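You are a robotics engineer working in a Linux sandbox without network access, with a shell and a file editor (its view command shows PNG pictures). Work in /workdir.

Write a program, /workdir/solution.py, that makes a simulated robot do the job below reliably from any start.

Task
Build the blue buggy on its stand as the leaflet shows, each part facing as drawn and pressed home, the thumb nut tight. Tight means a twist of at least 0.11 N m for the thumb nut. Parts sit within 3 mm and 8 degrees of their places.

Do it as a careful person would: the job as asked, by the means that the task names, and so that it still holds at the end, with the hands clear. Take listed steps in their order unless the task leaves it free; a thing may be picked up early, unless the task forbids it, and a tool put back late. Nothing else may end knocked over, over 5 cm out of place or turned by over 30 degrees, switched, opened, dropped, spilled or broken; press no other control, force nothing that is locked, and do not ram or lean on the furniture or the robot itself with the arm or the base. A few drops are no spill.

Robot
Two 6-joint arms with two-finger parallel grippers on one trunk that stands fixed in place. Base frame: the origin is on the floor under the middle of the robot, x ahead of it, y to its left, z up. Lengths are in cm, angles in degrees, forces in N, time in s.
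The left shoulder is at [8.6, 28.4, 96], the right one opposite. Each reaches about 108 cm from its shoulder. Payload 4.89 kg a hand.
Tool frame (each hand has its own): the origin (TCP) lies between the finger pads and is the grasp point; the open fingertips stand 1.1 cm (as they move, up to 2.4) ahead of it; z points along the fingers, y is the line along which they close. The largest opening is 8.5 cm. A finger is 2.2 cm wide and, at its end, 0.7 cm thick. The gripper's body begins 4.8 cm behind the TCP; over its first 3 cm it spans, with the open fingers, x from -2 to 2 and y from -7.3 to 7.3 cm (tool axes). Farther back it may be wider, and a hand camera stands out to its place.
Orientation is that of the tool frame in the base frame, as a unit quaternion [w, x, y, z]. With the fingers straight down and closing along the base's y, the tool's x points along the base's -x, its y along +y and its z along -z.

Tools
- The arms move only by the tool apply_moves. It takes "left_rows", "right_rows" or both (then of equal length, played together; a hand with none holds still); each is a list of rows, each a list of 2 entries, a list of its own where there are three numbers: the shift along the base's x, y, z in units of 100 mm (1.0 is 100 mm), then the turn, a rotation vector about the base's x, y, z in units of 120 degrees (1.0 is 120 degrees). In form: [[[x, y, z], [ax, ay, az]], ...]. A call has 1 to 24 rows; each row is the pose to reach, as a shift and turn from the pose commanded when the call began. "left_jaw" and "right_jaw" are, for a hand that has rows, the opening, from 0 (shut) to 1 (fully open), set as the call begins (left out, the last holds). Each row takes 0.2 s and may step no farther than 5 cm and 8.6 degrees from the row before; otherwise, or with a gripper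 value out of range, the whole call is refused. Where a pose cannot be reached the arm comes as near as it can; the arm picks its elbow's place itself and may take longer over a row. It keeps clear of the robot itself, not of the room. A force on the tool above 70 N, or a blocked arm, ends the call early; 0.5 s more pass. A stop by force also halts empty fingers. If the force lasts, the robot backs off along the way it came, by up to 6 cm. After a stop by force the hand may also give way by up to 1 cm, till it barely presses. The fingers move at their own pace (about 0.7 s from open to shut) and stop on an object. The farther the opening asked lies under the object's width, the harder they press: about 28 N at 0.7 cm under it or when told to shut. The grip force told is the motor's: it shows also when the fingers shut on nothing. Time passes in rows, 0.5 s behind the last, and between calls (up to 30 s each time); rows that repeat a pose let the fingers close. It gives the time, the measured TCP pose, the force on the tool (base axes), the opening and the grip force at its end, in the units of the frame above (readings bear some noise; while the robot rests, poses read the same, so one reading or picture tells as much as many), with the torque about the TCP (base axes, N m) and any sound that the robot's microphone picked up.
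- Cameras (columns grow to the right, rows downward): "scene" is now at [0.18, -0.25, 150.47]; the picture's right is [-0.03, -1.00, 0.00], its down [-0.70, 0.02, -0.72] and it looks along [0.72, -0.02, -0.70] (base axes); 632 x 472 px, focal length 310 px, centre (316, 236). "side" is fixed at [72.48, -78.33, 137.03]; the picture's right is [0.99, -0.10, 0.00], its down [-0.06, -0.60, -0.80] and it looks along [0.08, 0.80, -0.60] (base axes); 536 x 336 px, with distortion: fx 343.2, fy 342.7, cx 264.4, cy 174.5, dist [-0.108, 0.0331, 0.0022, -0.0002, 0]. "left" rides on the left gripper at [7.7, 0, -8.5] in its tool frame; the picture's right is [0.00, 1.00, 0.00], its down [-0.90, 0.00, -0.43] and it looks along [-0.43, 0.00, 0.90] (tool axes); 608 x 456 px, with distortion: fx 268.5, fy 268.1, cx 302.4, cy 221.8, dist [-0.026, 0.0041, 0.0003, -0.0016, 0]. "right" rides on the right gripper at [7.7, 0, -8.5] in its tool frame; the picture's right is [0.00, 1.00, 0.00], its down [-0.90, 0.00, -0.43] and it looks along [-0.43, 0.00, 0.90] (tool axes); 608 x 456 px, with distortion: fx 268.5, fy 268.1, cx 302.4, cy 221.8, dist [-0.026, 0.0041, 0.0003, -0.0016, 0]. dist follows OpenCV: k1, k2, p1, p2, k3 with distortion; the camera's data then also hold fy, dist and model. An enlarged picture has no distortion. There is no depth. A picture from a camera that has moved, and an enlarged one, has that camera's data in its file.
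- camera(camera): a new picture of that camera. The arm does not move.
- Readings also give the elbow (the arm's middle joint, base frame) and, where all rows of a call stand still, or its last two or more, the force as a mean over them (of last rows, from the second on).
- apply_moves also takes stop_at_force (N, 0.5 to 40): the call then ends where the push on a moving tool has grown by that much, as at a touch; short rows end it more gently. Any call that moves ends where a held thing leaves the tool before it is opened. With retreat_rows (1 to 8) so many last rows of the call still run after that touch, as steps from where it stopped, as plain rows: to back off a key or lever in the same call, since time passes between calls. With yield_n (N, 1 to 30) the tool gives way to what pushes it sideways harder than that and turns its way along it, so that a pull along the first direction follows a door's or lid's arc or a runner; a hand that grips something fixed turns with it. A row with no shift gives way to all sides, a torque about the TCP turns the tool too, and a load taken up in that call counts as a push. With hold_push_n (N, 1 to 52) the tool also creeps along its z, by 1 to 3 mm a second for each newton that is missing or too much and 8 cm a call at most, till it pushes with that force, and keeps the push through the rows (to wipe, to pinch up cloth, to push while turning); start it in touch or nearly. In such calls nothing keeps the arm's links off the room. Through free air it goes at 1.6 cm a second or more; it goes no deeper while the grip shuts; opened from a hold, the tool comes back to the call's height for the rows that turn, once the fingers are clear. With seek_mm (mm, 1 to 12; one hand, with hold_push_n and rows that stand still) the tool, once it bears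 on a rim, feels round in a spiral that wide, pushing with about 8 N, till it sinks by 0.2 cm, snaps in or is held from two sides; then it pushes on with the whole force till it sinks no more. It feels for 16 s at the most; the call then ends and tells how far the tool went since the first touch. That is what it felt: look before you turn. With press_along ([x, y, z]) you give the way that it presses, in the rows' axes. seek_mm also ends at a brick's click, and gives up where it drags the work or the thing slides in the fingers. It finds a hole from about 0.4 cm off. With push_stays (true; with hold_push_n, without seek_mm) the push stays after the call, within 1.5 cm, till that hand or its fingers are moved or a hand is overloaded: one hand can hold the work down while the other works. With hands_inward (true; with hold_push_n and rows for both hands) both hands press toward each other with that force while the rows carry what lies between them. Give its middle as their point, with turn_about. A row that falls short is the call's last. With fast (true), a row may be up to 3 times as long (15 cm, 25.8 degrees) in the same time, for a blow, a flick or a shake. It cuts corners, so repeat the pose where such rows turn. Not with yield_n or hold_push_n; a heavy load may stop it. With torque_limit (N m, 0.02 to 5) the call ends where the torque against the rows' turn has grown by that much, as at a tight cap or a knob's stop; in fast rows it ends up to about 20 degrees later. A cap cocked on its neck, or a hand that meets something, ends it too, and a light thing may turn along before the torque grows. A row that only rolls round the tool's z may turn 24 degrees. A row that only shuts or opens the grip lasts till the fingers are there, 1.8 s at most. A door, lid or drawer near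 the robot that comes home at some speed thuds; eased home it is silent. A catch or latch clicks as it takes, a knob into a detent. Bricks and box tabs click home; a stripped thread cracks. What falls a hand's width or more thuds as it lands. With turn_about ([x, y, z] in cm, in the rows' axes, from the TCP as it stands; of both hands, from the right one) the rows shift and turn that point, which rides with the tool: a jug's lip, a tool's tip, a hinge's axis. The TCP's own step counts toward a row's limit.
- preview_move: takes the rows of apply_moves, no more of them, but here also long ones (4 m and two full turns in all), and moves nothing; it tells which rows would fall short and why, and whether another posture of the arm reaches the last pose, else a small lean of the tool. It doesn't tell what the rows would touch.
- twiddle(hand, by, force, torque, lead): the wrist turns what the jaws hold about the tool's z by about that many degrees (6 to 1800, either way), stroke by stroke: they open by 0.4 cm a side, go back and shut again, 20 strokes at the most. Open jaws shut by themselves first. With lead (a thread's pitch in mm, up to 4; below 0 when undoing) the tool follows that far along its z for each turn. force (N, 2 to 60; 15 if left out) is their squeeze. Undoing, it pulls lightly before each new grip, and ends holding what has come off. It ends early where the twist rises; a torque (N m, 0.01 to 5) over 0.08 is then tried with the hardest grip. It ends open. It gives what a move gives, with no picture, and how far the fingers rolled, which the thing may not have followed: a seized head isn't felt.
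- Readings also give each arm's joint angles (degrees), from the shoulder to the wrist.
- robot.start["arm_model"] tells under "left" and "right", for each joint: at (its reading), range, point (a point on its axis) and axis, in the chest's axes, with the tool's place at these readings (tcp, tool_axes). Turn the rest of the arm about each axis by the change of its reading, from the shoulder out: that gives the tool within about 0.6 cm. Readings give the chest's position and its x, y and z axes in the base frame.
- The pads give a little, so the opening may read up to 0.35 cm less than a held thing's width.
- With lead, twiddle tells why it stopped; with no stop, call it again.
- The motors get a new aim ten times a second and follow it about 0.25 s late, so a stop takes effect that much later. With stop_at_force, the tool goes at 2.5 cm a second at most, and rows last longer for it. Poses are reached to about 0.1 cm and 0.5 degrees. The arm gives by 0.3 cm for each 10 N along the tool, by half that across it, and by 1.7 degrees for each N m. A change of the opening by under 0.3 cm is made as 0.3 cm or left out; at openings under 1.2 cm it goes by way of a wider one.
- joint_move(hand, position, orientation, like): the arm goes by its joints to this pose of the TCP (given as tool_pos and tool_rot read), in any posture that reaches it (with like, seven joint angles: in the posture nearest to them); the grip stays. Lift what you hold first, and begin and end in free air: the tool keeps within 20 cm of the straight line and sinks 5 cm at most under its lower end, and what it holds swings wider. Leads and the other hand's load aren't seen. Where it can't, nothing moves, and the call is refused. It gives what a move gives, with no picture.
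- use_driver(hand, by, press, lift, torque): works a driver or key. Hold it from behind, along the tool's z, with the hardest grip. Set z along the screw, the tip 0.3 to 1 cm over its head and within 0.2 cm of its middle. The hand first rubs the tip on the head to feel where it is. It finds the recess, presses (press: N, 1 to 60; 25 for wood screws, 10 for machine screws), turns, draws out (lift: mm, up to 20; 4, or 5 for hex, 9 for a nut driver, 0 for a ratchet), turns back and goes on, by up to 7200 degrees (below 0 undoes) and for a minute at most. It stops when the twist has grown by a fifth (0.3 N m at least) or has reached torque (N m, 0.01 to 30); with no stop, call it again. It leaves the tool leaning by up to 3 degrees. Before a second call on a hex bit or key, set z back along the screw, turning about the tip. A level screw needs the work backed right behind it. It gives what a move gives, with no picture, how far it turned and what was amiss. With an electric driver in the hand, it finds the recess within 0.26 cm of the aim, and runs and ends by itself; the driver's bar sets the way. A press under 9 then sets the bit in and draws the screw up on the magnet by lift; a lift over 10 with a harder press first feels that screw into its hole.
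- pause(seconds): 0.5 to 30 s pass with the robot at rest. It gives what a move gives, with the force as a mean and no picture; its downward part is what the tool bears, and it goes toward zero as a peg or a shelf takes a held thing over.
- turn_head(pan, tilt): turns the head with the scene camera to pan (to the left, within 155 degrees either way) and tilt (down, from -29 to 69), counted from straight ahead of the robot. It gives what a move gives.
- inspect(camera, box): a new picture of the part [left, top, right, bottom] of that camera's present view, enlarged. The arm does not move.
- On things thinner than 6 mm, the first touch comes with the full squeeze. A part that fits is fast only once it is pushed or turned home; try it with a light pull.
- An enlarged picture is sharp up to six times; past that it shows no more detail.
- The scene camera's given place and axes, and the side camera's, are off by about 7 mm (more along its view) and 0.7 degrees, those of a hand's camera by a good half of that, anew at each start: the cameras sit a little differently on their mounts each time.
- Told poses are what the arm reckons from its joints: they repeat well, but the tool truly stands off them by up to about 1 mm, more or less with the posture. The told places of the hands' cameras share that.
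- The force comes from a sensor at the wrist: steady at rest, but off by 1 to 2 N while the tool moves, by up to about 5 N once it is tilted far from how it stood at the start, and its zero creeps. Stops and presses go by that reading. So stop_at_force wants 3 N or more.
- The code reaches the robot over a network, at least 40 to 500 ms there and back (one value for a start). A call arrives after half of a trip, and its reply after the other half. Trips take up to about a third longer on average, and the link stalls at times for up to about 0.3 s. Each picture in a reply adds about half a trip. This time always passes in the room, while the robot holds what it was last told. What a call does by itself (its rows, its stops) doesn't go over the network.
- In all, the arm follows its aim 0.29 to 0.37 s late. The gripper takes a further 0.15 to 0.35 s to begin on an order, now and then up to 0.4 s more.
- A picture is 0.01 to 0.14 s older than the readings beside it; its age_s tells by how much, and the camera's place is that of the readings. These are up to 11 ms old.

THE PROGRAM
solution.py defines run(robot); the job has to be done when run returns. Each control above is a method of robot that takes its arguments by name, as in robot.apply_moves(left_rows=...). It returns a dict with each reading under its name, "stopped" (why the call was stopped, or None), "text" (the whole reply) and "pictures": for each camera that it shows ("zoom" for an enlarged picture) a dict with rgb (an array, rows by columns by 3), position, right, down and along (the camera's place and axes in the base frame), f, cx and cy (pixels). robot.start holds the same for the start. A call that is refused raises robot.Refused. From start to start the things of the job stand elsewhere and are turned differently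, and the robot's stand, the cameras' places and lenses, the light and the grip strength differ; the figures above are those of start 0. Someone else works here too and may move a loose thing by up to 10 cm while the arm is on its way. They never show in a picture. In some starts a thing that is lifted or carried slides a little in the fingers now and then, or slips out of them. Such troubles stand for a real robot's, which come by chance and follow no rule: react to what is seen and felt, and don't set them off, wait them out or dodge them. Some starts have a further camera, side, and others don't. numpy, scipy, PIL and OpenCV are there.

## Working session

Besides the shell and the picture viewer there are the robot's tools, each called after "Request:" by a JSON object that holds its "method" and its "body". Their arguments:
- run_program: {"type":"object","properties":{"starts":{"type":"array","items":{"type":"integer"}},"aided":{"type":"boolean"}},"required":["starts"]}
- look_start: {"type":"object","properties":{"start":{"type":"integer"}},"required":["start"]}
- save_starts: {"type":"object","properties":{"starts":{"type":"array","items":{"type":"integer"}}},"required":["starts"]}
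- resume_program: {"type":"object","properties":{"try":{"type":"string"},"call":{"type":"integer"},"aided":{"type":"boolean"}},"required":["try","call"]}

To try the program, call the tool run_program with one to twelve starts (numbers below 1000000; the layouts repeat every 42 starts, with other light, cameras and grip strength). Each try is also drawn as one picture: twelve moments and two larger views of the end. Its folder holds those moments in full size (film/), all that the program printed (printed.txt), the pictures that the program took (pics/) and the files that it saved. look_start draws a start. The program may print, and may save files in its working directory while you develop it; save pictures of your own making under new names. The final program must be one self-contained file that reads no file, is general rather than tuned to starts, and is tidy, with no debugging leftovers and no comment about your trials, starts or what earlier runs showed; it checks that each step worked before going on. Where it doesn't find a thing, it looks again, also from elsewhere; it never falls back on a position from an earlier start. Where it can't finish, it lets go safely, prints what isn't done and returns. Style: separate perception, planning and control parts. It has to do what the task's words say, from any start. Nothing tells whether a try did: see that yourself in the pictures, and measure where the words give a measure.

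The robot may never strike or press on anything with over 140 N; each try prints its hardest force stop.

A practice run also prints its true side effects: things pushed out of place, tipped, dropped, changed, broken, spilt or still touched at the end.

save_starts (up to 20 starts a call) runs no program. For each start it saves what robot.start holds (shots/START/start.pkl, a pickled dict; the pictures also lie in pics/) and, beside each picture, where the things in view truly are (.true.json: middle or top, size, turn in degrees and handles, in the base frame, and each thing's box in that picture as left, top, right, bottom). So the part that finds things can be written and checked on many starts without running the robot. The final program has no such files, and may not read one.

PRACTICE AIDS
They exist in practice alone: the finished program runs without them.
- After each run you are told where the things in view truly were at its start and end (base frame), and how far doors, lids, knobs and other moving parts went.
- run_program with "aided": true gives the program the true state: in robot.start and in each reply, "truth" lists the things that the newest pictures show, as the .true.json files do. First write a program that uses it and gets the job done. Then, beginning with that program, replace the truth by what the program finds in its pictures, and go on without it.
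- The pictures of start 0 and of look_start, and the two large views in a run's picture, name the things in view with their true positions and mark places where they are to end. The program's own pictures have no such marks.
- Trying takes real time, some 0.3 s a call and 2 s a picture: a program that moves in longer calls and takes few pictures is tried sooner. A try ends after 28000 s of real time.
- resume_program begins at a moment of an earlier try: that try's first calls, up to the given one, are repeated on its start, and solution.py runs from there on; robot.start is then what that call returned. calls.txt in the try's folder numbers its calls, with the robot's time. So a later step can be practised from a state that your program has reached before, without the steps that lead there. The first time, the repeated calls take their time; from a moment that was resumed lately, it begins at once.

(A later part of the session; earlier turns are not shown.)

View /workdir/v1.png

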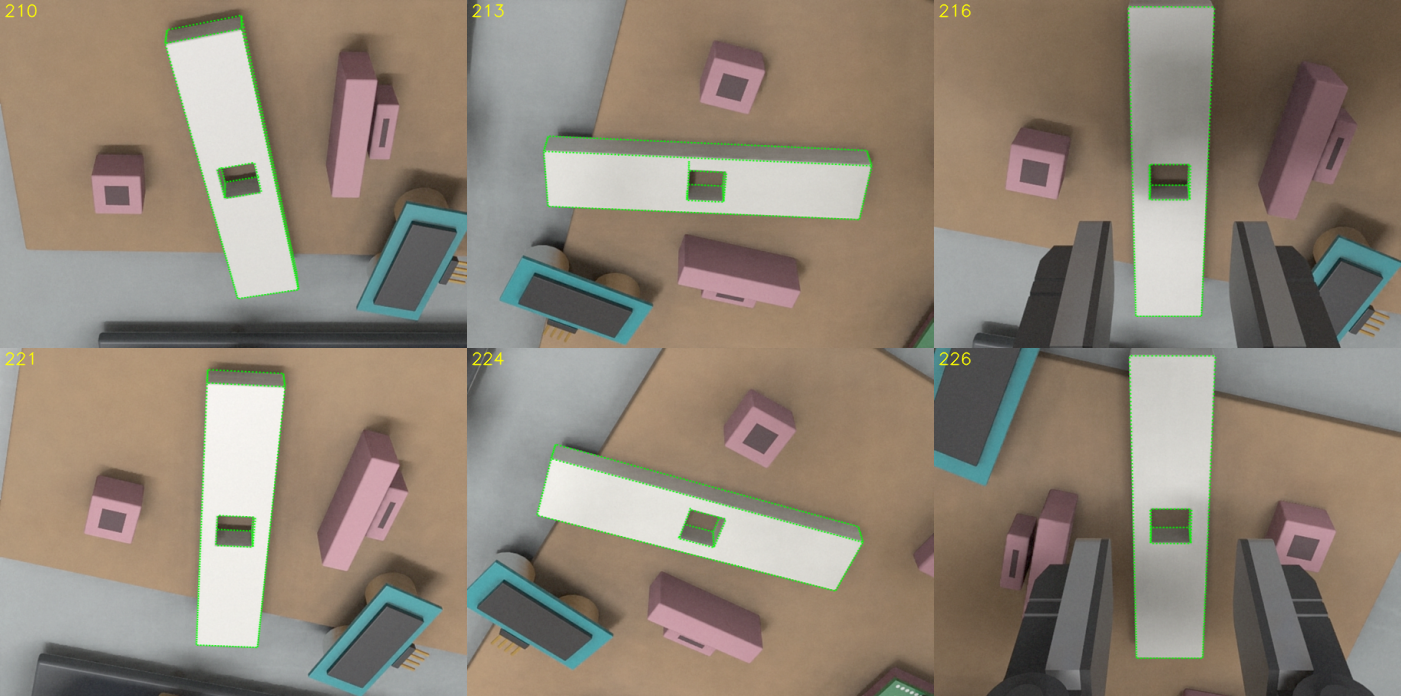

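View /workdir/v2.png

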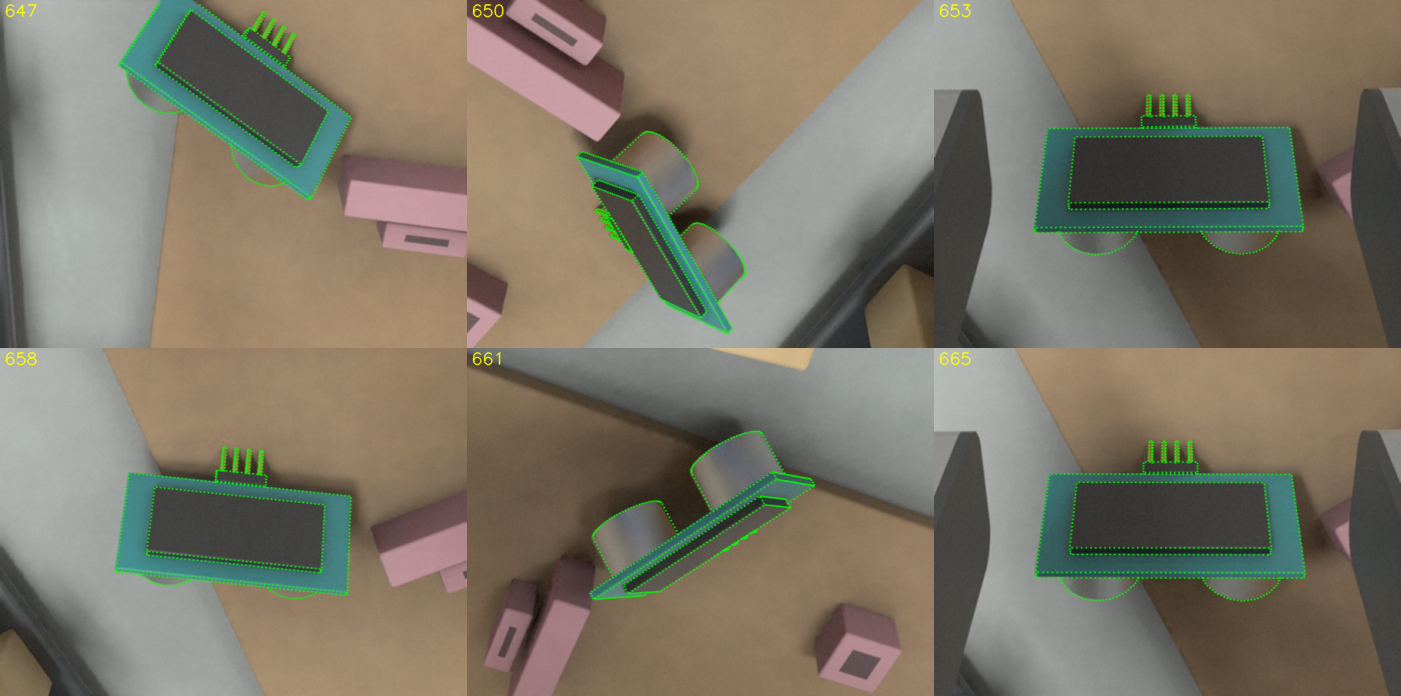

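```bash
cd /workdir; cat src/10_kit.py
```

```text
# ======================================================================================
# The kit: what its parts look like, how they can be held, and where they belong
# ======================================================================================
# Each part is drawn as it sits on the buggy: x to the rear, y to the robot's left, z up.

# Hue, chroma and log brightness against the bare table, and the spread of each.
PAINT_COLOURS = {
    'table': (0, 0.0, -0.08, 0.012, 0.012, 0.2),
    'card': (53, 0.153, -0.32, 0.017, 0.011, 0.3),
    'pink': (20, 0.135, -0.3, 0.025, 0.018, 0.45),
    'black': (0, 0.0, -1.2, 0.04, 0.03, 0.35),
    'white': (48, 0.02, 0.36, 0.02, 0.013, 0.18),
    'silver': (60, 0.03, -0.3, 0.3, 0.3, 3.0),
    'red': (30, 0.47, -0.6, 0.11, 0.025, 0.38),
    'orange': (49, 0.35, -0.45, 0.045, 0.018, 0.45),
    'yellow': (70, 0.34, -0.35, 0.05, 0.025, 0.45),
    'gold': (62, 0.27, -0.6, 0.09, 0.03, 0.4),
    'green': (166, 0.19, -0.65, 0.08, 0.028, 0.3),
    'teal': (-149, 0.2, -0.45, 0.06, 0.018, 0.33),
    'blue': (-114, 0.25, -0.4, 0.06, 0.025, 0.3),
}
PAINTS = list(PAINT_COLOURS)
SIDES = {'right': -1, 'left': 1}
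BOTH = (-1, 1)
STAND_HEIGHT = 4.7
CARD_THICKNESS = 0.6
ROOM_TO_WALL = 72


def pin_row(x, count, zs):
    return [box(about(x, 0.032), about(0.254 * (k - (count - 1) / 2), 0.032), zs, 'gold')
            for k in range(count)]


def pole_marks(x, y, arm, stroke, face):
    """A minus at y and a plus opposite it."""
    return [solid for s in BOTH for solid in (
        box(about(x, stroke), about(s * y, arm), decal(face), 'white'),
        box((x + s * stroke, x + s * arm), about(-y, stroke), decal(face), 'white'))]


def chassis_solids():
    plate = [(x, s * y, z) for x, y in ((-10, 3.8), (-9.3, 5), (10, 5)) for s in BOTH
             for z in (0, -0.3)]
    solids = [Solid(np.array(plate, float), 'blue')]
    for s in BOTH:
        solids += walls((-0.585, 6.385), (s * 2.525, s * 4.978), (0, 0.68), 0.23, 'black')
        solids += walls(about(-8.5, 0.565), about(s * 3.8, 0.565), (0, 1), 0.24, 'black')
        for centre in ((-4.6, s * 2.45), (-2.8, s * 2.45)):
            solids += [disc(2, centre, 0.3, (0, 0.8), 'white', 16),
                       lathe(2, centre, [(0.145, 0.8), (0.145, 1.13), (0.07, 1.3)], 'white', 16)]
    return solids + walls(about(8.3, 1.223), about(0, 3.078), (0, 1.18), 0.23, 'black') + [
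        box(about(8.3, 1.11), (-3.1, -2.88), (0, 1.21), 'red'),
        box(about(-8.5, 0.155), about(0, 0.54), (0, 0.85), 'black'),
        box(about(0.5, 0.155), about(0, 0.795), (0.3, 1.14), 'black'),
        box(about(0.5, 0.45), about(0, 0.99), (0, 0.3), 'black'),
        box(about(3.9, 0.49), about(0, 0.49), (0, 2.88), 'black'),
        lathe(2, (3.9, 0), [(0.25, 2.88), (0.25, 3.84), (0.15, 4)], 'silver', 16),
        box((-4.19, -3.21), (3.17, 4.64), decal(0), 'white'),
        *[box(about(8.3, 0.35), about(y, 0.2), decal(0), 'gold') for y in (-0.8, 0, 0.8)],
        *pole_marks(8.3, 3.8, 0.37, 0.1, 0)]


def stand_solids():
    solids = [box((-9.5, 10.9), about(0, 6.2), (-STAND_HEIGHT, -4), 'black'),
              box((-9.2, -7.4), about(0, 1.5), (-4, -0.3), 'card'),
              box((10.06, 10.7), about(0, 3), (-4, 0.3), 'card')]
    for x, s in itertools.product((-4.3, 9.1), BOTH):
        solids += [box(about(x, 0.8), (s * 3, s * 5.8), (-4, -0.3), 'card'),
                   box(about(x, 0.8), (s * 5.07, s * 5.8), (-0.3, 0.3), 'card')]
    return solids


def card_solids(side):
    def block(x, y, half_x, half_y, top):
        return box(about(x, half_x), about(y, half_y), (face, top), 'pink')

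    face = CARD_THICKNESS
    solids = [box((-11.5, 11.5), (-10, 10), (0, face), 'card'),
              block(-8.2, -side * 6.8, 0.69, 0.69, 1.7),
              *walls((3.35, 10.45), (side * 3.98, side * 6.52), (face, 1.05), 0.25, 'pink'),
              *walls((4.6, 9.4), (-side * 2.98, -side * 6.02), (face, 1.15), 0.35, 'pink')]
    if side < 0:
        return solids + [block(-0.8, -5.2, 2.15, 2.28, 1.7), block(-8.2, -6.4, 0.5, 1.1, 1.7)]
    return solids + [block(-0.8, 5, 1.6, 2.27, 1.7), block(-1.3, -4.5, 0.4, 1.9, 2.2),
                     block(-0.6, -4.5, 0.3, 0.88, 1.7), block(-8.2, 0.5, 1.48, 0.48, 1.38),
                     block(-8.2, 6.5, 1.48, 0.48, 1.38)]


def motor_solids():
    """The right motor, about its shaft; turned over, it is the left one."""
    return [box((-2.61, 1.09), about(0, 0.95), about(0, 1.1), 'yellow', 0.14),
            box((-4.81, -2.61), about(0, 0.745), about(0, 1.015), 'silver', 0.5),
            box((-5.03, -2.61), about(0, 0.82), about(0, 0.29), 'white', 0.05),
            box((-5.31, -4.82), about(0, 0.753), about(0, 1.005), 'black', 0.2),
            lathe(1, (0, 0), [(0.268, -0.95), (0.268, -2.12), (0.158, -2.257)], 'white', 16)]


def clamp_solids():
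    return [solid for s in BOTH for solid in (
        box(about(0, 1), (s * 0.545, s * 4.7), about(0, 0.395), 'white'),
        box((s * 0.545, s), about(0, 0.545), about(0, 0.395), 'white'))]


def nut_solids():
    return [disc(2, (0, 0), 1.18, (-0.5, 0.5), 'red', 24), disc(2, (0, 0), 0.69, (-1, -0.5), 'red'),
            disc(2, (0, 0), 0.27, decal(0.5), 'black', 16),
            disc(2, (0, 0), 0.27, decal(-1, -1), 'black', 16)]


def wheel_solids():
    """The right wheel, with its spokes toward -y."""
    lip = [(2.08, 0.66), (2.793, 0.66), (2.793, 0.78), (2.58, 1.08), (2.08, 1.08)]
    lip = lathe(1, (0, 0), lip, 'black', 32).corners.reshape(5, 32, 3)
    return [lathe(1, (0, 0), [(2.58, -1.08), (2.795, -0.78), (2.795, 0.68)], 'black', 32),
            disc(1, (0, 0), 2.125, decal(-1.08, -1), 'yellow', 32),
            disc(1, (0, 0), 1.85, decal(-1.085, -1), 'yellow', 32),
            disc(1, (0, 0), 2.13, (0.58, 0.945), 'yellow', 32),
            disc(1, (0, 0), 0.595, (0.945, 1.095), 'yellow', 16),
            disc(1, (0, 0), 0.27, decal(1.095), 'gold', 12),
            *[Solid(lip[:, [k - 1, k]].reshape(-1, 3), 'black') for k in range(32)]]


def controller_solids():
    return [box(about(0, 2.105), about(0, 2.805), (-0.16, 0), 'green'),
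            box(about(-1.905, 0.14), about(0, 1.58), (0, 0.9), 'black'),
            box(about(1.905, 0.14), about(0, 2.08), (0, 0.9), 'black'),
            box(about(0, 0.485), (1.63, 3), (0, 0.67), 'silver'),
            box(about(0, 0.31), (-1.68, 0.875), (0, 0.58), 'black'),
            disc(2, (1.06, 1), 0.22, (0, 0.54), 'black', 12),
            *[disc(2, centre, 0.16, decal(0), 'black', 12)
              for centre in grid((-0.9, 0.9), (-2.45, 2.45))]]


def shield_solids():
    solids = [box(about(0, 2.1), about(0, 2.6), (-0.16, 0), 'red'),
              box(about(0, 1.095), (-0.42, 1.62), (0, 1.085), 'black'),
              box(about(0, 1.25), (-2.37, -1.73), (0, 0.69), 'blue'),
              box(about(0, 1.25), (-2.37, -1.84), (0.69, 0.98), 'blue'),
              *[disc(2, (x, -1.07), 0.22, (0, 0.705), 'black', 12) for x in BOTH]]
    for x, pins in ((-1.905, 12), (1.905, 16)):
        solids += [box(about(x, 0.125), about(0, 0.127 * pins), (-0.41, -0.16), 'black'),
                   box(about(x, 0.032), about(0, 0.127 * pins - 0.095), (-1.01, -0.41), 'gold')]
    return solids


def battery_solids():
    return [box(about(0, 0.952), about(0, 2.785), about(0, 1.39), 'orange', 0.2),
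            box(about(0, 0.96), (-2.81, -2.5), (0.13, 1.41), 'red', 0.12),
            *[box(decal(s * 0.952, s), about(0, 2.205), about(0, 0.805), 'white') for s in BOTH],
            *[box(about(0, 0.35), about(y, 0.2), decal(-1.39, -1), 'gold') for y in (-0.8, 0, 0.8)],
            *pole_marks(0, 2, 0.29, 0.085, 1.39)]


def receiver_solids():
    return [box(about(0, 0.69), about(0, 1.29), about(0, 0.745), 'black', 0.08),
            box(about(0, 0.12), about(0, 0.765), (-1, -0.745), 'black'),
            box(about(0, 0.555), about(0, 1.1), decal(0.745), 'white'),
            *pin_row(0, 6, (-1.6, -1))]


def sensor_solids():
    solids = [box(about(0, 0.08), about(0, 2.25), about(0, 1.045), 'teal'),
              box((0.08, 0.275), about(0, 1.7), about(0, 0.695), 'black'),
              box(about(0, 0.125), about(0, 0.505), (-1.3, -1.045), 'black'),
              *pin_row(0, 4, (-1.9, -1.3))]
    for centre in ((-1.3, 0), (1.3, 0)):
        solids += [disc(0, centre, 0.795, (-1.19, -0.08), 'silver'),
                   disc(0, centre, 0.645, decal(-1.19, -1), 'black')]
    return solids


def lamp_solids():
    return [lathe(0, (0, 0), [(0.795, -0.7), (0.8, 0.3), (0.6, 0.9)], 'white'),
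            lathe(0, (0, 0), [(0.67, -0.7), (0.5, -0.83)], 'yellow'),
            box(about(0.095, 0.545), about(0, 0.54), (-1.25, -0.76), 'white', 0.03),
            box(about(0.095, 0.293), about(0, 0.293), (-2.05, -1.25), 'white')]


@dataclass
class Pinch:
    """Two faces for the pads, across one axis of a block; holds are tried at every step round it.

    The block may be turned in the part's frame.
    """
    axis: int
    spans: tuple
    cost: float = 0.0
    step: float = 7.5
    block: np.ndarray = field(default_factory=lambda: np.eye(3))


@dataclass
class Mark:
    """What alone tells a part from its half turn about z: an orange patch or spokes on a face."""
    spots: np.ndarray
    facing: np.ndarray
    spoked: bool = False


@dataclass(eq=False)
class Kind:
    """A sort of part.

    It is told from afar by its key paint. It lies still with one of its rests turned upward,
    and let go with one of its leans turned upward, it tips over onto the first rest.
    It may turn about its axle, or by one of its turns, and look and fit the same.
    A finger presses it home at its press points.
    """
    shape: Shape
    key_paint: str
    pinches: list
    rests: list
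    press_points: list
    axle: np.ndarray = None
    turns: tuple = (np.eye(3),)
    mark: Mark = None
    leans: tuple = ()

    @property
    def ups(self):
        """The directions that may be turned upward when it is let go."""
        return np.array([*self.rests, *self.leans])

    def twins(self, where, step=20):
        """The poses that are as good as this one; about an axle, the first has its x level."""
        if self.axle is None:
            return where @ pose(rot=np.array(self.turns))
        level = np.cross(self.axle, where[2, :3])
        first = swing(self.axle, X, level if norm(level) > 0.1 else where[1, :3])
        return where @ pose(rot=turn(self.axle, first + np.arange(0, 360, step)))

    def nearest_twin(self, where, goal):
        """The twin of a pose that is least turned from the goal."""
        return max(self.twins(where, 1), key=lambda twin: np.sum(twin[:3, :3] * goal[:3, :3]))


MOTOR = Kind(
    Shape(motor_solids()), 'yellow',
    [Pinch(1, ((-2.5, -0.6), about(0, 0.95), about(0, 0.95))),
     Pinch(2, ((-2.5, -0.3), about(0, 0.8), about(0, 1.1)), 1),
     Pinch(0, ((-5.31, 1.09), about(0, 0.55), about(0, 0.8)), 3)],
    [Z, -Z, -Y], [(-1.7, 0, 0)])
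CLAMP = Kind(
    Shape(clamp_solids()), 'white',
    [Pinch(0, (about(0, 1), about(0, 1.1), about(0, 0.35))),
     Pinch(2, (about(0, 0.95), (1, 3.2), about(0, 0.395)), 3)],
    [Z], [(0, -2.6, 0), (0, 2.6, 0)], leans=(turn(Y, 55) @ Z,),
    turns=(np.eye(3), turn(X, 180), turn(Y, 180), turn(Z, 180)))
NUT = Kind(
    Shape(nut_solids()), 'red',
    [Pinch(0, (about(0, 1.19), (0, 0), about(0, 0.45)), step=3)],
    [Z, -Z, Y, unit((0, 1, 1))], [], axle=Z)
WHEEL = Kind(
    Shape(wheel_solids(), 0.13), 'yellow',
    [Pinch(0, (about(0, 2.8), about(0, 0.75), (0, 0))),
     Pinch(1, (about(0, 1), about(0, 1.08), (1.2, 2.4)), 4)],
    [-Y, Y, Z], [(0, 0, 0)], axle=Y,
    mark=Mark(turn(Y, np.arange(0, 360, 5)) @ (1.25, -1.1, 0), -Y, spoked=True))
CONTROLLER = Kind(
    Shape(controller_solids()), 'green',
    [Pinch(0, (about(0, 2.105), about(0, 1.1), (-0.16, 0))),
     Pinch(0, (about(0, 2.045), about(0, 1.1), (0.15, 0.9)), 2),
     Pinch(1, (about(0, 0.48), (-2.805, 3), (-0.16, 0.1)), 3)],
    [Z], [(0, -0.9, 0), (0, 2.2, 0)],
    leans=tuple(turn(axis, 66 * s) @ Z for axis in (X, Y) for s in BOTH))
SHIELD = Kind(
    Shape(shield_solids()), 'red',
    [Pinch(0, (about(0, 2.1), about(0, 1.1), (-0.16, 0)), 1),
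     Pinch(1, (about(0, 1.1), about(0, 2.6), (-0.16, 0)), 1),
     Pinch(0, (about(0, 1.095), (-0.4, 1.6), (0.15, 1.05)), 1),
     Pinch(1, (about(0, 1), (-2.37, 1.62), (0.15, 0.95)))],
    [Z], [(0, 0.3, 0)], leans=tuple(turn(X, 66 * s) @ Z for s in BOTH))
BATTERY = Kind(
    Shape(battery_solids()), 'orange',
    [Pinch(0, (about(0, 0.952), about(0, 1.1), about(0, 1.2))),
     Pinch(1, (about(0, 0.75), about(0, 2.8), about(0, 1.2)), 0.5),
     Pinch(2, (about(0, 0.75), about(0, 1.1), about(0, 1.39)))],
    [Z, X, -X, -Z], [(0, 0, 0)])
RECEIVER = Kind(
    Shape(receiver_solids(), 0.08), 'black',
    [Pinch(0, (about(0, 0.69), about(0, 1.2), about(0, 0.67))),
     Pinch(1, (about(0, 0.6), about(0, 1.29), about(0, 0.67))),
     Pinch(2, ((0, 0), about(0, 0.63), (-1.6, 0.745)), 4)],
    [X, -X, Y, -Y, -Z], [(0, 0, 0)],
    mark=Mark(grid((-0.25, 0, 0.25), (0.6, 0.72, 0.84), [0.75]), Z))
SENSOR = Kind(
    Shape(sensor_solids(), 0.08), 'teal',
    [Pinch(1, (about(0, 0.08), about(0, 2.25), about(0, 1))),
     Pinch(0, ((-1.19, 0.275), about(0, 1), about(0, 0.6)), 0.5),
     Pinch(1, ((-1.19, -0.25), about(0, 2.095), (0, 0)), 3),
     Pinch(2, ((0, 0), about(0, 0.38), (-1.9, 1.045)), 6)],
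    [X, -X], [(0, 0, 0)])
LAMP = Kind(
    Shape(lamp_solids(), 0.08), 'white',
    [Pinch(0, ((-0.83, 0.9), about(0, 0.25), about(0, 0.25))),
     Pinch(1, ((-0.65, 0.3), about(0, 0.8), (0, 0)), 1),
     Pinch(2, ((-0.2, 0.3), (0, 0), (-2.05, 0.8)), 3),
     *(Pinch(2, ((-0.2, 0.3), (0, 0), (-2.065, 0.8)), 4, block=turn(X, 11 * s)) for s in BOTH),
     Pinch(2, ((-0.39, -0.37), about(0, 0.2), (-2.05, 1)), 4, block=turn(Y, -21.7))],
    [turn(X, 11) @ Y, turn(X, -11) @ -Y, -X, turn(Y, -21.7) @ X, Y, -Y, Z], [(0.1, 0, 0)])

CHASSIS = Shape(chassis_solids(), 0.12)
STAND = Shape(stand_solids(), 0.4)
CARDS = {side: Shape(card_solids(sign), 0.3) for side, sign in SIDES.items()}


@dataclass(eq=False)
class Slot:
    """A place on the chassis, and the part for it.

    The part goes in along the way: loosely for the lead-in, then closely for the depth. Over the
    last of that, the bite, it has to be pressed till it snaps, or screwed on with a pitch (mm).
    It comes with the card on one side, in a holder at a known pose on it, or loose. The most force
    is less where a push bears outside the stand's supports and could tip the buggy.
    """
    name: str
    kind: Kind
    place: np.ndarray
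    depth: float
    bite: float
    side: str
    holder: np.ndarray = None
    way: np.ndarray = field(default_factory=lambda: -Z)
    pitch: float = 0.0
    lead_in: float = 0.0
    most_force: float = 32.0

    @property
    def sideways(self):
        return self.way[2] == 0

    @property
    def snaps(self):
        return self.bite > 0 and not self.pitch

    @property
    def hover(self):
        """How far from home the part is held to be lined up."""
        return self.depth + self.lead_in + 1.1

    @property
    def mouth(self):
        """How far from home the part is at most once it has entered."""
        return self.depth - (0.35 if self.pitch else 0.17)

    @property
    def too_deep(self):
        """A part that meets nothing till it's so near to home is beside its socket."""
        return 0.28 if self.bite > 0.2 else -0.2


OVER = turn(X, 180)
SLOTS = [
    Slot('right motor', MOTOR, pose((5.01, -3.75, 1.1)), 0.68, 0, 'right', pose((9, -5.25, 1.7))),
    Slot('left motor', MOTOR, pose((5.01, 3.75, 1.1), OVER), 0.68, 0, 'left',
         pose((9, 5.25, 1.7), OVER)),
    Slot('motor clamp', CLAMP, pose((3.9, 0, 2.6)), 0.68, 0, 'left', pose((-8.2, 3.5, 1.8)),
         lead_in=1.12),
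    Slot('thumb nut', NUT, pose((3.9, 0, 4)), 1.0, 0.38, 'right', pitch=0.8),
    Slot('right wheel', WHEEL, pose((5.01, -6.24, 1.1)), 0.65, 0.15, 'right',
         pose((7, 4.5, 3.4)), Y, lead_in=0.3),
    Slot('left wheel', WHEEL, pose((5.01, 6.24, 1.1), OVER), 0.65, 0.15, 'left',
         pose((7, -4.5, 3.4), OVER), -Y, lead_in=0.3),
    Slot('controller', CONTROLLER, pose((-3.7, 0, 0.96)), 0.5, 0.15, 'left', pose((-0.8, 5, 1.86))),
    Slot('driver shield', SHIELD, pose((-3.7, 0, 2.25)), 0.6, 0.42, 'right'),
    Slot('battery pack', BATTERY, pose((8.3, 0, 1.4)), 1.2, 0.22, 'right'),
    Slot('receiver', RECEIVER, pose((0.5, 0, 2.14)), 0.6, 0.3, 'right'),
    Slot('distance sensor', SENSOR, pose((-8.5, 0, 2.15)), 0.6, 0.22, 'left'),
    Slot('right lamp', LAMP, pose((-8.595, -3.8, 2.25)), 0.8, 0.35, 'right', most_force=20),
    Slot('left lamp', LAMP, pose((-8.595, 3.8, 2.25)), 0.8, 0.35, 'left', most_force=20),
]


# The gripper, in the tool frame.
FULL_OPENING = 8.5
PAD_HALF_WIDTH, PAD_LENGTH = 1.1, 3.75
WRIST_RADIUS, ARM_RADIUS = 6.0, 11.0
DOWN = np.diag([-1.0, 1.0, -1.0])
TOWARD_CAMERA = unit((7.7, 0, -10))


def fingertip(gap):
    """How far the fingertips stand ahead of the tool's centre at this opening."""
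    return np.sqrt(5.75 ** 2 - (gap / 2 - 0.55) ** 2) - 3.3


def finger_solids(gap, sweep=0.0):
    """The pads and their backings, with the room that they sweep in opening a little."""
    tip, inner, outer = fingertip(gap), gap / 2, gap / 2 + sweep
    outline = [(0.8, tip), (1.02, tip - 0.08), (1.1, tip - 0.3), (1.1, tip - PAD_LENGTH)]
    return [solid for s in BOTH for solid in (
        Solid(np.array([(t * x, s * y, z) for x, z in outline for t in BOTH
                        for y in (inner, outer + 0.75)]), 'black'),
        box(about(0, 0.8), (s * (inner + 0.7), s * (outer + 1.35)), (tip - PAD_LENGTH, tip - 0.5),
            'black'))]


def hand_solids(gap):
    """The linkage, the body with its fittings, and the camera."""
    tip, half = fingertip(gap), gap / 2
    linkage = [(1.35, half + 0.05, tip - 3.75), (1.35, half + 1.4, tip - 3.5),
               (1.2, half + 3.1, tip - 4.3), (1.2, 6.3 + 0.25 * half, -7.2 - 0.5 * half),
               (1.95, half * 0.7 + 1.6, tip - 6), (1.95, 4, -10), (1.95, 0.6, -7)]
    return [Solid(np.array([(t * x, s * y, z) for x, y, z in linkage for t in BOTH]), 'black')
            for s in BOTH] + [
        box(about(0, 1.95), about(0, 4.2), (-10.5, -4.8), 'black'),
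        disc(2, (0, 0), 4, (-21, -10.2), 'black', 12),
        box((-5.4, -3), about(0, 1.6), (-12.3, -8.8), 'black'),
        box((-4.7, -3), about(0, 0.7), (-18.5, -17.1), 'black'),
        box((3.5, 9.7), about(0, 1.55), (-12.4, -8.7), 'black')]


@lru_cache(64)
def gripper_shape(gap):
    """What a hand's own camera sees of it."""
    return Shape(finger_solids(gap) + hand_solids(gap)[:3], 1.0)
```

```bash
cd /workdir; cat src/32_grasps.py
```

```text
SWEEP = 0.3
CLEARANCE = 3.5
MOST_TILT, TILT_RESERVE = 71, 3
REGRASP_COST, TURN_OVER_COST, TIPPING_COST = 10, 6, 5
NUDGE = 2.5
ROOM_COSTS = np.array([np.inf, 6, 2.5, 0.7, 0, 0])


@dataclass
class Holds:
    """Ways to hold a part: the tool's poses in the part's frame, their widths and their costs."""
    poses: np.ndarray
    widths: np.ndarray
    costs: np.ndarray

    def __getitem__(self, index):
        return Holds(self.poses[index], self.widths[index], self.costs[index])


def under_pad(points, offsets):
    """How far each (x, z) point lies within the pad, for each (x, z) place of the pad's tip."""
    across, along = np.moveaxis(points[None] - offsets[:, None], -1, 0)
    return np.minimum(PAD_HALF_WIDTH - abs(across), -along)


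def pinch_holds(shape, pinch):
    """The holds by one pair of faces, from all round, that bite well and touch nothing else."""
    spans, normal = np.array(pinch.spans, float), np.eye(3)[pinch.axis]
    centre, width = spans.mean(1), np.ptp(spans[pinch.axis])
    face = np.unique(grid(*[np.linspace(*span, 9) for span in spans]) * (1 - normal), axis=0)
    face -= centre * (1 - normal)
    body = np.r_[shape.skin_points[:600], shape.outline] @ pinch.block - centre
    proud = body[abs(body @ normal) > width / 2 + 0.04]
    offsets = grid(np.arange(-3, 4) * 0.3, np.arange(-0.5, 1.3, 0.2))
    for heading in np.arange(0, 360, pinch.step):
        along = turn(normal, heading) @ np.roll(normal, 1)
        plane = np.array([np.cross(normal, along), along])
        cover = under_pad(face @ plane.T, offsets)
        touch = np.clip(cover, 0, 0.2) + 1e-9
        bite, off_centre = cover.max(1), norm(touch @ face / touch.sum(1)[:, None])
        costs = pinch.cost + 6 * np.fmax(0.75 - bite, 0) + 1.5 * off_centre + \
            0.5 * abs(offsets[:, 0])
        tools = offsets - [0, fingertip(width)]
        fine = (bite > 0.25) & (tools[:, 1] - (body @ along).min() < 4.4) & \
            ~np.any(under_pad(proud @ plane.T, offsets) > -0.12, axis=1)
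        for s in BOTH:
            poses = pose(centre + tools[fine] @ plane, np.c_[s * plane[0], s * normal, along])
            yield pose(rot=pinch.block) @ poses, np.full(fine.sum(), width), costs[fine]


@lru_cache(None)
def holds_of(kind):
    found = [holds for pinch in kind.pinches for holds in pinch_holds(kind.shape, pinch)]
    return Holds(*map(np.concatenate, zip(*found)))


def tilt(tools):
    return angle(tools[..., :3, 2], -Z)


def way_out(tools):
    """The most upright direction in which the pads slide off what they hold."""
    closing = tools[..., :3, 1]
    return unit(Z - closing * closing[..., 2:])


def leaning(tools, reserve=0):
    """The cost of a tool's tilt, and of closing the fingers along a slope."""
    tilts, slopes = tilt(tools), abs(90 - angle(tools[..., :3, 1], Z))
    return np.where(tilts < MOST_TILT - reserve, (tilts / 45) ** 4 + (slopes / 30) ** 2, np.inf)


def crowding(room, tools, widths):
    """The cost of too little room round the open fingers and the hand."""
    costs = np.zeros(len(tools))
    for width in np.unique(widths):
        these = np.flatnonzero(widths == width)
        fingers, hand = gripper_points(width, SWEEP)
        kept = room(tools[these], fingers)
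        free = these[kept > 0]
        kept[kept > 0] = np.minimum(kept[kept > 0], np.fmax(room(tools[free], hand) - 1, 0))
        costs[these] = ROOM_COSTS[kept]
    return costs


def rest_pose(shape, up):
    """The shape's pose on the floor z = 0, with its middle over the origin."""
    rot = shortest_turn(up, Z)
    return pose(np.r_[-(rot @ shape.middle)[:2], -(shape.outline @ rot[2]).min()], rot)


def yard(shape):
    """Points just over the floor on which a shape and the fingers round it stand."""
    reach = np.array([0, 0.3, 0.6, 1]) * (shape.radius + 1.5)
    return (reach[:, None, None] * (turn(Z, np.arange(0, 360, 20)) @ X)).reshape(-1, 3) + 0.4 * Z


def least_over_twins(kind, where, holds, cost_of):
    """For each hold, its least cost over the twins of a part's pose, and that twin.

    A part without an axle is rather kept facing as it is.
    """
    twins = kind.twins(where)
    costs = np.array([cost_of(twin @ holds.poses, holds.widths) for twin in twins])
    costs[1:] += TURN_OVER_COST * (kind.axle is None)
    return costs.min(0), twins[costs.argmin(0)]


def on_bare_table(tools, widths):
    """The cost of tool poses over a floor z = 0 with nothing else about."""
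    def room(poses, points):
        lowest = (poses[:, 2, :3].astype('f') @ points.T.astype('f')).min(1, initial=np.inf)
        return np.searchsorted(Relief.MARGINS, lowest + poses[:, 2, 3])

    costs = leaning(tools, TILT_RESERVE)
    able = np.isfinite(costs)
    costs[able] += crowding(room, tools[able], widths[able])
    return costs


def rest_costs(kind, holds):
    """For each of a part's rests and leans and each hold, the cost of standing the hand there."""
    return np.array([least_over_twins(kind, rest_pose(kind.shape, up), holds, on_bare_table)[0]
                     for up in kind.ups])


@lru_cache(None)
def usual_rest_costs(kind):
    return rest_costs(kind, holds_of(kind))


@dataclass
class Pick:
    """How to take a part: with which hand, by which hold, and from which twin of its pose."""
    cost: float
    side: str
    hold: Holds
    twin: np.ndarray
    opening: float = 0.0


@dataclass
class Push:
    """A stroke of the shut fingers, and the poses that a part may get from one or more such."""
    cost: float
    side: str
    tool: np.ndarray
    stroke: np.ndarray
    outcomes: list


class GraspPlanner:
    """Chooses holds that bring a part to its slot, by way of rests on the table if need be."""

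    def __init__(self, world, arms):
        self.world, self.arms = world, arms
        self.failures = []

    def stance(self, side, relief, tools, widths):
        """The cost of standing an arm with its fingers round a part at each tool pose."""
        arm, costs = self.arms[side], leaning(tools)
        able = np.flatnonzero(np.isfinite(costs))
        joints = arm.solve(tools[able])
        lifted = arm.solve(shifted(tools[able], CLEARANCE * Z))
        costs[able] += (arm.strain(joints) + arm.strain(lifted)) * 0.7
        able, joints = able[np.isfinite(costs[able])], joints[np.isfinite(costs[able])]
        costs[able[~relief.admits(arm, joints)]] = np.inf
        costs[able] += crowding(relief.room, tools[able], widths[able])
        for share in (0.33, 0.67, 1):
            sloping = np.flatnonzero(np.isfinite(costs) & (abs(tools[:, 2, 1]) > 0.08))
            above = shifted(tools[sloping], share * CLEARANCE * way_out(tools[sloping]))
            costs[sloping] += crowding(relief.room, above, widths[sloping]) / 2
        for failed in self.failures:
            alike = (tools[:, :3, :3] * failed[:3, :3]).sum((1, 2)) > 2.93
            costs += 4 * (alike & (norm(tools[:, :3, 3] - failed[:3, 3]) < 2))
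        return costs

    def fitting(self, side, relief, part, holds):
        """For each hold, the cost of putting the part in with it, and the twin of the goal.

        Beyond the stance, it counts that the tool pushes upright and the camera looks down aslant.
        """
        def cost_of(tools, widths):
            bad_sight = np.fmax(abs(angle(tools[:, :3, :3] @ TOWARD_CAMERA, Z) - 40) - 15, 0)
            return self.stance(side, relief, tools, widths) + 1.5 * (tilt(tools) / 30) ** 2 + \
                2 * (bad_sight / 20) ** 2

        costs, goals = least_over_twins(part.kind, self.world.goal(part), holds, cost_of)
        if part.slot.sideways and side != part.slot.side:
            costs[:] = np.inf
        if part.slot.pitch:
            aside = norm(np.cross(holds.poses[:, :3, 3], holds.poses[:, :3, 2]))
            costs += np.where((tilt(holds.poses) < 5) & (aside < 0.25), tilt(holds.poses), np.inf)
        return costs + holds.costs, goals

    def onward(self, relief, part):
        """The cost to come after either hand takes a part by each hold, and from each rest."""
        holds, resting = holds_of(part.kind), usual_rest_costs(part.kind)
        missed = sum(2 * (holds.widths == width) for width in part.missed_widths)
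        holds = Holds(holds.poses, holds.widths, holds.costs + missed)
        tried = sum(1 + (part.kind.ups @ up > 0.95) for up in part.laid)
        fitting = np.array([self.fitting(side, relief, part, holds)[0] for side in self.arms])
        held = fitting
        for _ in range(3):
            lying = (resting + holds.costs + held.min(0)).min(1)
            lying[len(part.kind.rests):] = lying[0] + TIPPING_COST
            lying += REGRASP_COST * (1 + tried / 3)
            held = np.minimum(fitting, (resting + lying[:, None]).min(0))
        return dict(zip(self.arms, held + holds.costs)), lying

    def _cheapest_pick(self, relief, part, where, ahead):
        """The best way to take a part at this pose, given the costs that lie ahead; or None."""
        holds, picks = holds_of(part.kind), []
        for side, rest_of_way in ahead.items():
            useful = np.flatnonzero(np.isfinite(rest_of_way))
            if len(useful):
                costs, twins = least_over_twins(part.kind, where, holds[useful],
                                                partial(self.stance, side, relief))
                costs += rest_of_way[useful] + 0.1 * max(-SIDES[side] * where[1, 3], 0)
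                best = costs.argmin()
                picks.append(Pick(costs[best], side, holds[useful[best]], twins[best]))
        return min((p for p in picks if np.isfinite(p.cost)), key=lambda p: p.cost, default=None)

    def pick(self, part):
        """The best way to take a part from where it lies, or None."""
        relief = Relief(self.world, part)
        pick = self._cheapest_pick(relief, part, part.pose, self.onward(relief, part)[0])
        if pick is None:
            return None
        tool, width = pick.twin @ pick.hold.poses, pick.hold.widths
        way_down = shifted(tool, np.linspace(0, CLEARANCE, 4)[:, None] * way_out(tool))
        sweeps = [sweep for sweep in (0.5, 0.75) if width + 2 * sweep <= FULL_OPENING and
                  relief.room(way_down, np.concatenate(gripper_points(width, sweep))).min() >= 2]
        pick.opening = width + 2 * max(sweeps, default=SWEEP)
        return pick

    def hemmed_in(self, part, by):
        """Whether a loose part would be much harder to take once another one is in its slot."""
        goal, lying = self.world.goal(by), by.pose
        if part.pose is None or norm((part.middle - goal[:3, 3])[:2]) > by.shape.radius + 6:
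            return False
        open_relief, by.pose = Relief(self.world, part), goal
        shut_relief, by.pose = Relief(self.world, part), lying
        ahead = self.onward(shut_relief, part)[0]
        now, later = (self._cheapest_pick(relief, part, part.pose, ahead)
                      for relief in (open_relief, shut_relief))
        return later is None or now is not None and later.cost > now.cost + 4

    def way_clear(self, part, tool, width):
        """The least level shift after which a gripped part rises clear of all that is near."""
        if part.middle[2] > self.world.chassis.pose[2, 3]:
            return np.zeros(3)
        relief, body = Relief(self.world, part), apply(part.pose, part.shape.skin_points[:300])
        ways = turn(Z, np.arange(0, 360, 20)) @ X
        for distance in np.arange(0, 3.1, 0.5):
            free = relief.room(pose(distance * ways + 1.8 * Z), body) >= 2
            for share in (0.5, 1):
                low = shifted(tool, share * distance * ways + 0.3 * Z)
                free &= relief.room(low, all_gripper_points(width)) >= 1
            if free.any():
                return distance * ways[free][np.argmax(ways[free] @ ways[free].sum(0))]
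        return np.zeros(3)

    def regrip(self, part):
        """A hand, a tool pose and an opening that stand the fingers round a part in its slot."""
        relief, holds = Relief(self.world, part), holds_of(part.kind)
        side, costs, goals = min(((side, *self.fitting(side, relief, part, holds))
                                  for side in self.arms), key=lambda plan: plan[1].min())
        best = costs.argmin()
        tool = part.kind.nearest_twin(part.pose, goals[best]) @ holds.poses[best]
        return side, tool, holds.widths[best] + 1.2

    def place(self, side, part, grip, gap, due):
        """Where a held part should go: its pose there, and whether that's its slot; or None."""
        relief = Relief(self.world, part)
        hold = Holds(inverse(grip)[None], np.array([round(gap, 1)]), np.zeros(1))
        (cost,), (goal,) = self.fitting(side, relief, part, hold)
        cost = cost if due and not part.unread else np.inf
        ahead, lying = self.onward(relief, part)
        by_rest = rest_costs(part.kind, hold)[:, 0] + lying
        for rest in np.argsort(by_rest):
            if by_rest[rest] < cost - 3:
                where = self._resting_place(side, relief, part, hold, rest, ahead)
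                if where is not None:
                    return where, False
        return (goal, True) if np.isfinite(cost) else None

    def _resting_place(self, side, relief, part, hold, rest, ahead):
        """A free place and a heading at which the part can be laid down and taken up anew."""
        kind, holds, spots = part.kind, holds_of(part.kind), self.world.resting_places()
        lies, brink = rest if rest < len(kind.rests) else 0, self.world.edge + kind.shape.radius
        roomy = relief.room(pose(spots), yard(kind.shape)) >= 3
        spots = spots[roomy & (spots[:, 0] > brink + 1.5)]
        if not len(spots):
            return None
        spots = np.random.default_rng(len(self.failures)).permutation(spots)[:150]
        stands = pose(spots[:, None], turn(Z, np.arange(0, 360, 15))).reshape(-1, 4, 4)

        def cost_at(places, up, hand, by):
            twin = least_over_twins(kind, rest_pose(kind.shape, up), by, on_bare_table)[1][0]
            return twin, self.stance(hand, relief, places @ twin @ by.poses[0],
                                     by.widths.repeat(len(places)))

        laid, costs = cost_at(stands, kind.ups[rest], side, hold)
        costs += 4 * np.exp((brink - stands[:, 0, 3]) / 3) + \
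            0.03 * abs(stands[:, 1, 3] - self.world.chassis.pose[1, 3])
        short, retakes = np.argsort(costs)[:900], []
        for taker, rest_of_way in ahead.items():
            ranked = np.argsort(usual_rest_costs(kind)[lies] + rest_of_way)[:100]
            unlike = np.unique(holds.poses[ranked, :3, :3].round(2), True, axis=0)[1]
            retakes += [cost_at(stands[short], kind.ups[lies], taker, holds[[k]])[1] +
                        rest_of_way[k] for k in ranked[np.sort(unlike)[:6]]]
        costs = costs[short] + np.min(retakes, axis=0)
        return stands[short[costs.argmin()]] @ laid if np.isfinite(costs.min()) else None

    def nudge(self, part):
        """The best push that gets a part into a place or posture where it can be taken; or None."""
        relief, with_part = Relief(self.world, part), Relief(self.world)
        ahead, best = self.onward(relief, part)[0], None
        pushes = [self._push(side, relief, with_part, part, turn(Z, heading), end)
                  for heading in range(0, 360, 20) for end in (-1, 0, 1) for side in self.arms]
        for push in sorted((p for p in pushes if np.isfinite(p.cost)), key=lambda p: p.cost)[:40]:
            if best and push.cost >= best.cost:
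                break
            for where in push.outcomes:
                if self._cheapest_pick(relief, part, where, ahead):
                    break
                push.cost += 15 / len(push.outcomes)
            best = push if not best or push.cost < best.cost else best
        return best

    def _push(self, side, relief, with_part, part, frame, end):
        """The best push along a frame's x, at a part's middle, or at an end so as to turn it."""
        body, way = apply(part.pose, part.shape.skin_points[:300]), frame @ X
        foot = np.r_[body[:, :2].mean(0), body[:, 2].min()]
        body[:, 2] = np.fmax(body[:, 2], foot[2] + 0.5)
        local = (body - foot) @ frame
        lever = end * (end * local[:, 1]).max()
        rots = frame @ outlook(*grid(np.arange(0, 360, 90), (-35, -20, 0, 20, 35)).T)
        offsets = grid([-2.1], np.arange(-3, 4) * (0.1 if end else 0.4), (0.3, 0.6, 0.9))
        tips = foot + (offsets + (local[:, 0].min(), lever, 0)) @ frame.T
        tools = pose(tips[:, None], rots).reshape(-1, 4, 4) @ pose(-fingertip(0) * Z)
        shut, stroke = np.zeros(len(tools)), way * (NUDGE + 1)
        costs = self.stance(side, with_part, tools, shut) + \
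            (abs(offsets) @ (0, 3, 10)).repeat(len(rots))
        for share in (0.33, 0.67, 1):
            costs += self.stance(side, relief, shifted(tools, share * stroke), shut) / 3
        leverage, shares = lever / norm(local[:, :2]).max(), np.linspace(0, 1, 7)
        shift = NUDGE * way * (1 - 0.7 * abs(leverage))
        moves = pose(foot + shares[:, None] * shift, turn(Z, -50 * leverage * shares)) @ pose(-foot)
        sunk = relief.sunk(apply(moves, body), 2)
        drop = foot[2] - self.world.floor_under(foot + shift + way)
        brink = self.world.edge + part.shape.radius + 4
        before, after = np.fmax(brink - foot[0] - [0, stroke[0]], 0)
        costs += np.inf if after > before + 0.01 else 2 * (after - before)
        costs += 300 * (sunk.max() - sunk[0]) + 12 * np.clip(drop, 0, 1) + \
            20 * relief.sunk(foot + shift + yard(part.shape)) + \
            10 * sum(way @ blocked > 0.8 for blocked in part.blocked_ways) + \
            0.5 * way[0] * max(foot[0] - self.world.chassis.pose[0, 3], 0) + \
            abs(end) * (15 - 12 * abs(leverage))
        outcomes = [shifted(moves[-1] @ part.pose, more * shift) for more in range(1 if end else 3)]
        return Push(costs.min(), side, tools[costs.argmin()], stroke, outcomes)

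    def touch(self, part, point, way, sides):
        """A hand and a tool pose that set the shut fingertips on a part, or None.

        They meet it on the line that runs along the way through one of its points.
        """
        skin = apply(part.pose, part.shape.skin_points - point) - part.pose[:3, 3]
        reach = 0.9 if way[2] < -0.5 else 0.4
        first_met = (skin[norm(np.cross(skin, way)) < reach] @ way).min()
        target = apply(part.pose, point) + way * first_met
        if way[2] < -0.5:
            rots = np.concatenate([turn(Y, -lean) @ outlook(np.arange(0, 360, 15), 0)
                                   for lean in (0, 8)])
            tips = np.array([0, 0, fingertip(0)])
        else:
            rots = np.concatenate([turn(Y, -lean) @ outlook(swing(Z, X, way), np.arange(20, 41, 5))
                                   for lean in (0, 10, 20)])
            tips = np.array([0.08 - PAD_HALF_WIDTH, 0, fingertip(0) - 0.1])
        tools, relief = pose(target - rots @ tips, rots), Relief(self.world, part)
        costs = np.array([self.stance(side, relief, tools, np.zeros(len(tools))) for side in sides])
        side, best = np.unravel_index(np.argmin(costs + tilt(tools) / 10), costs.shape)
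        return (sides[side], tools[best]) if np.isfinite(costs[side, best]) else None
```

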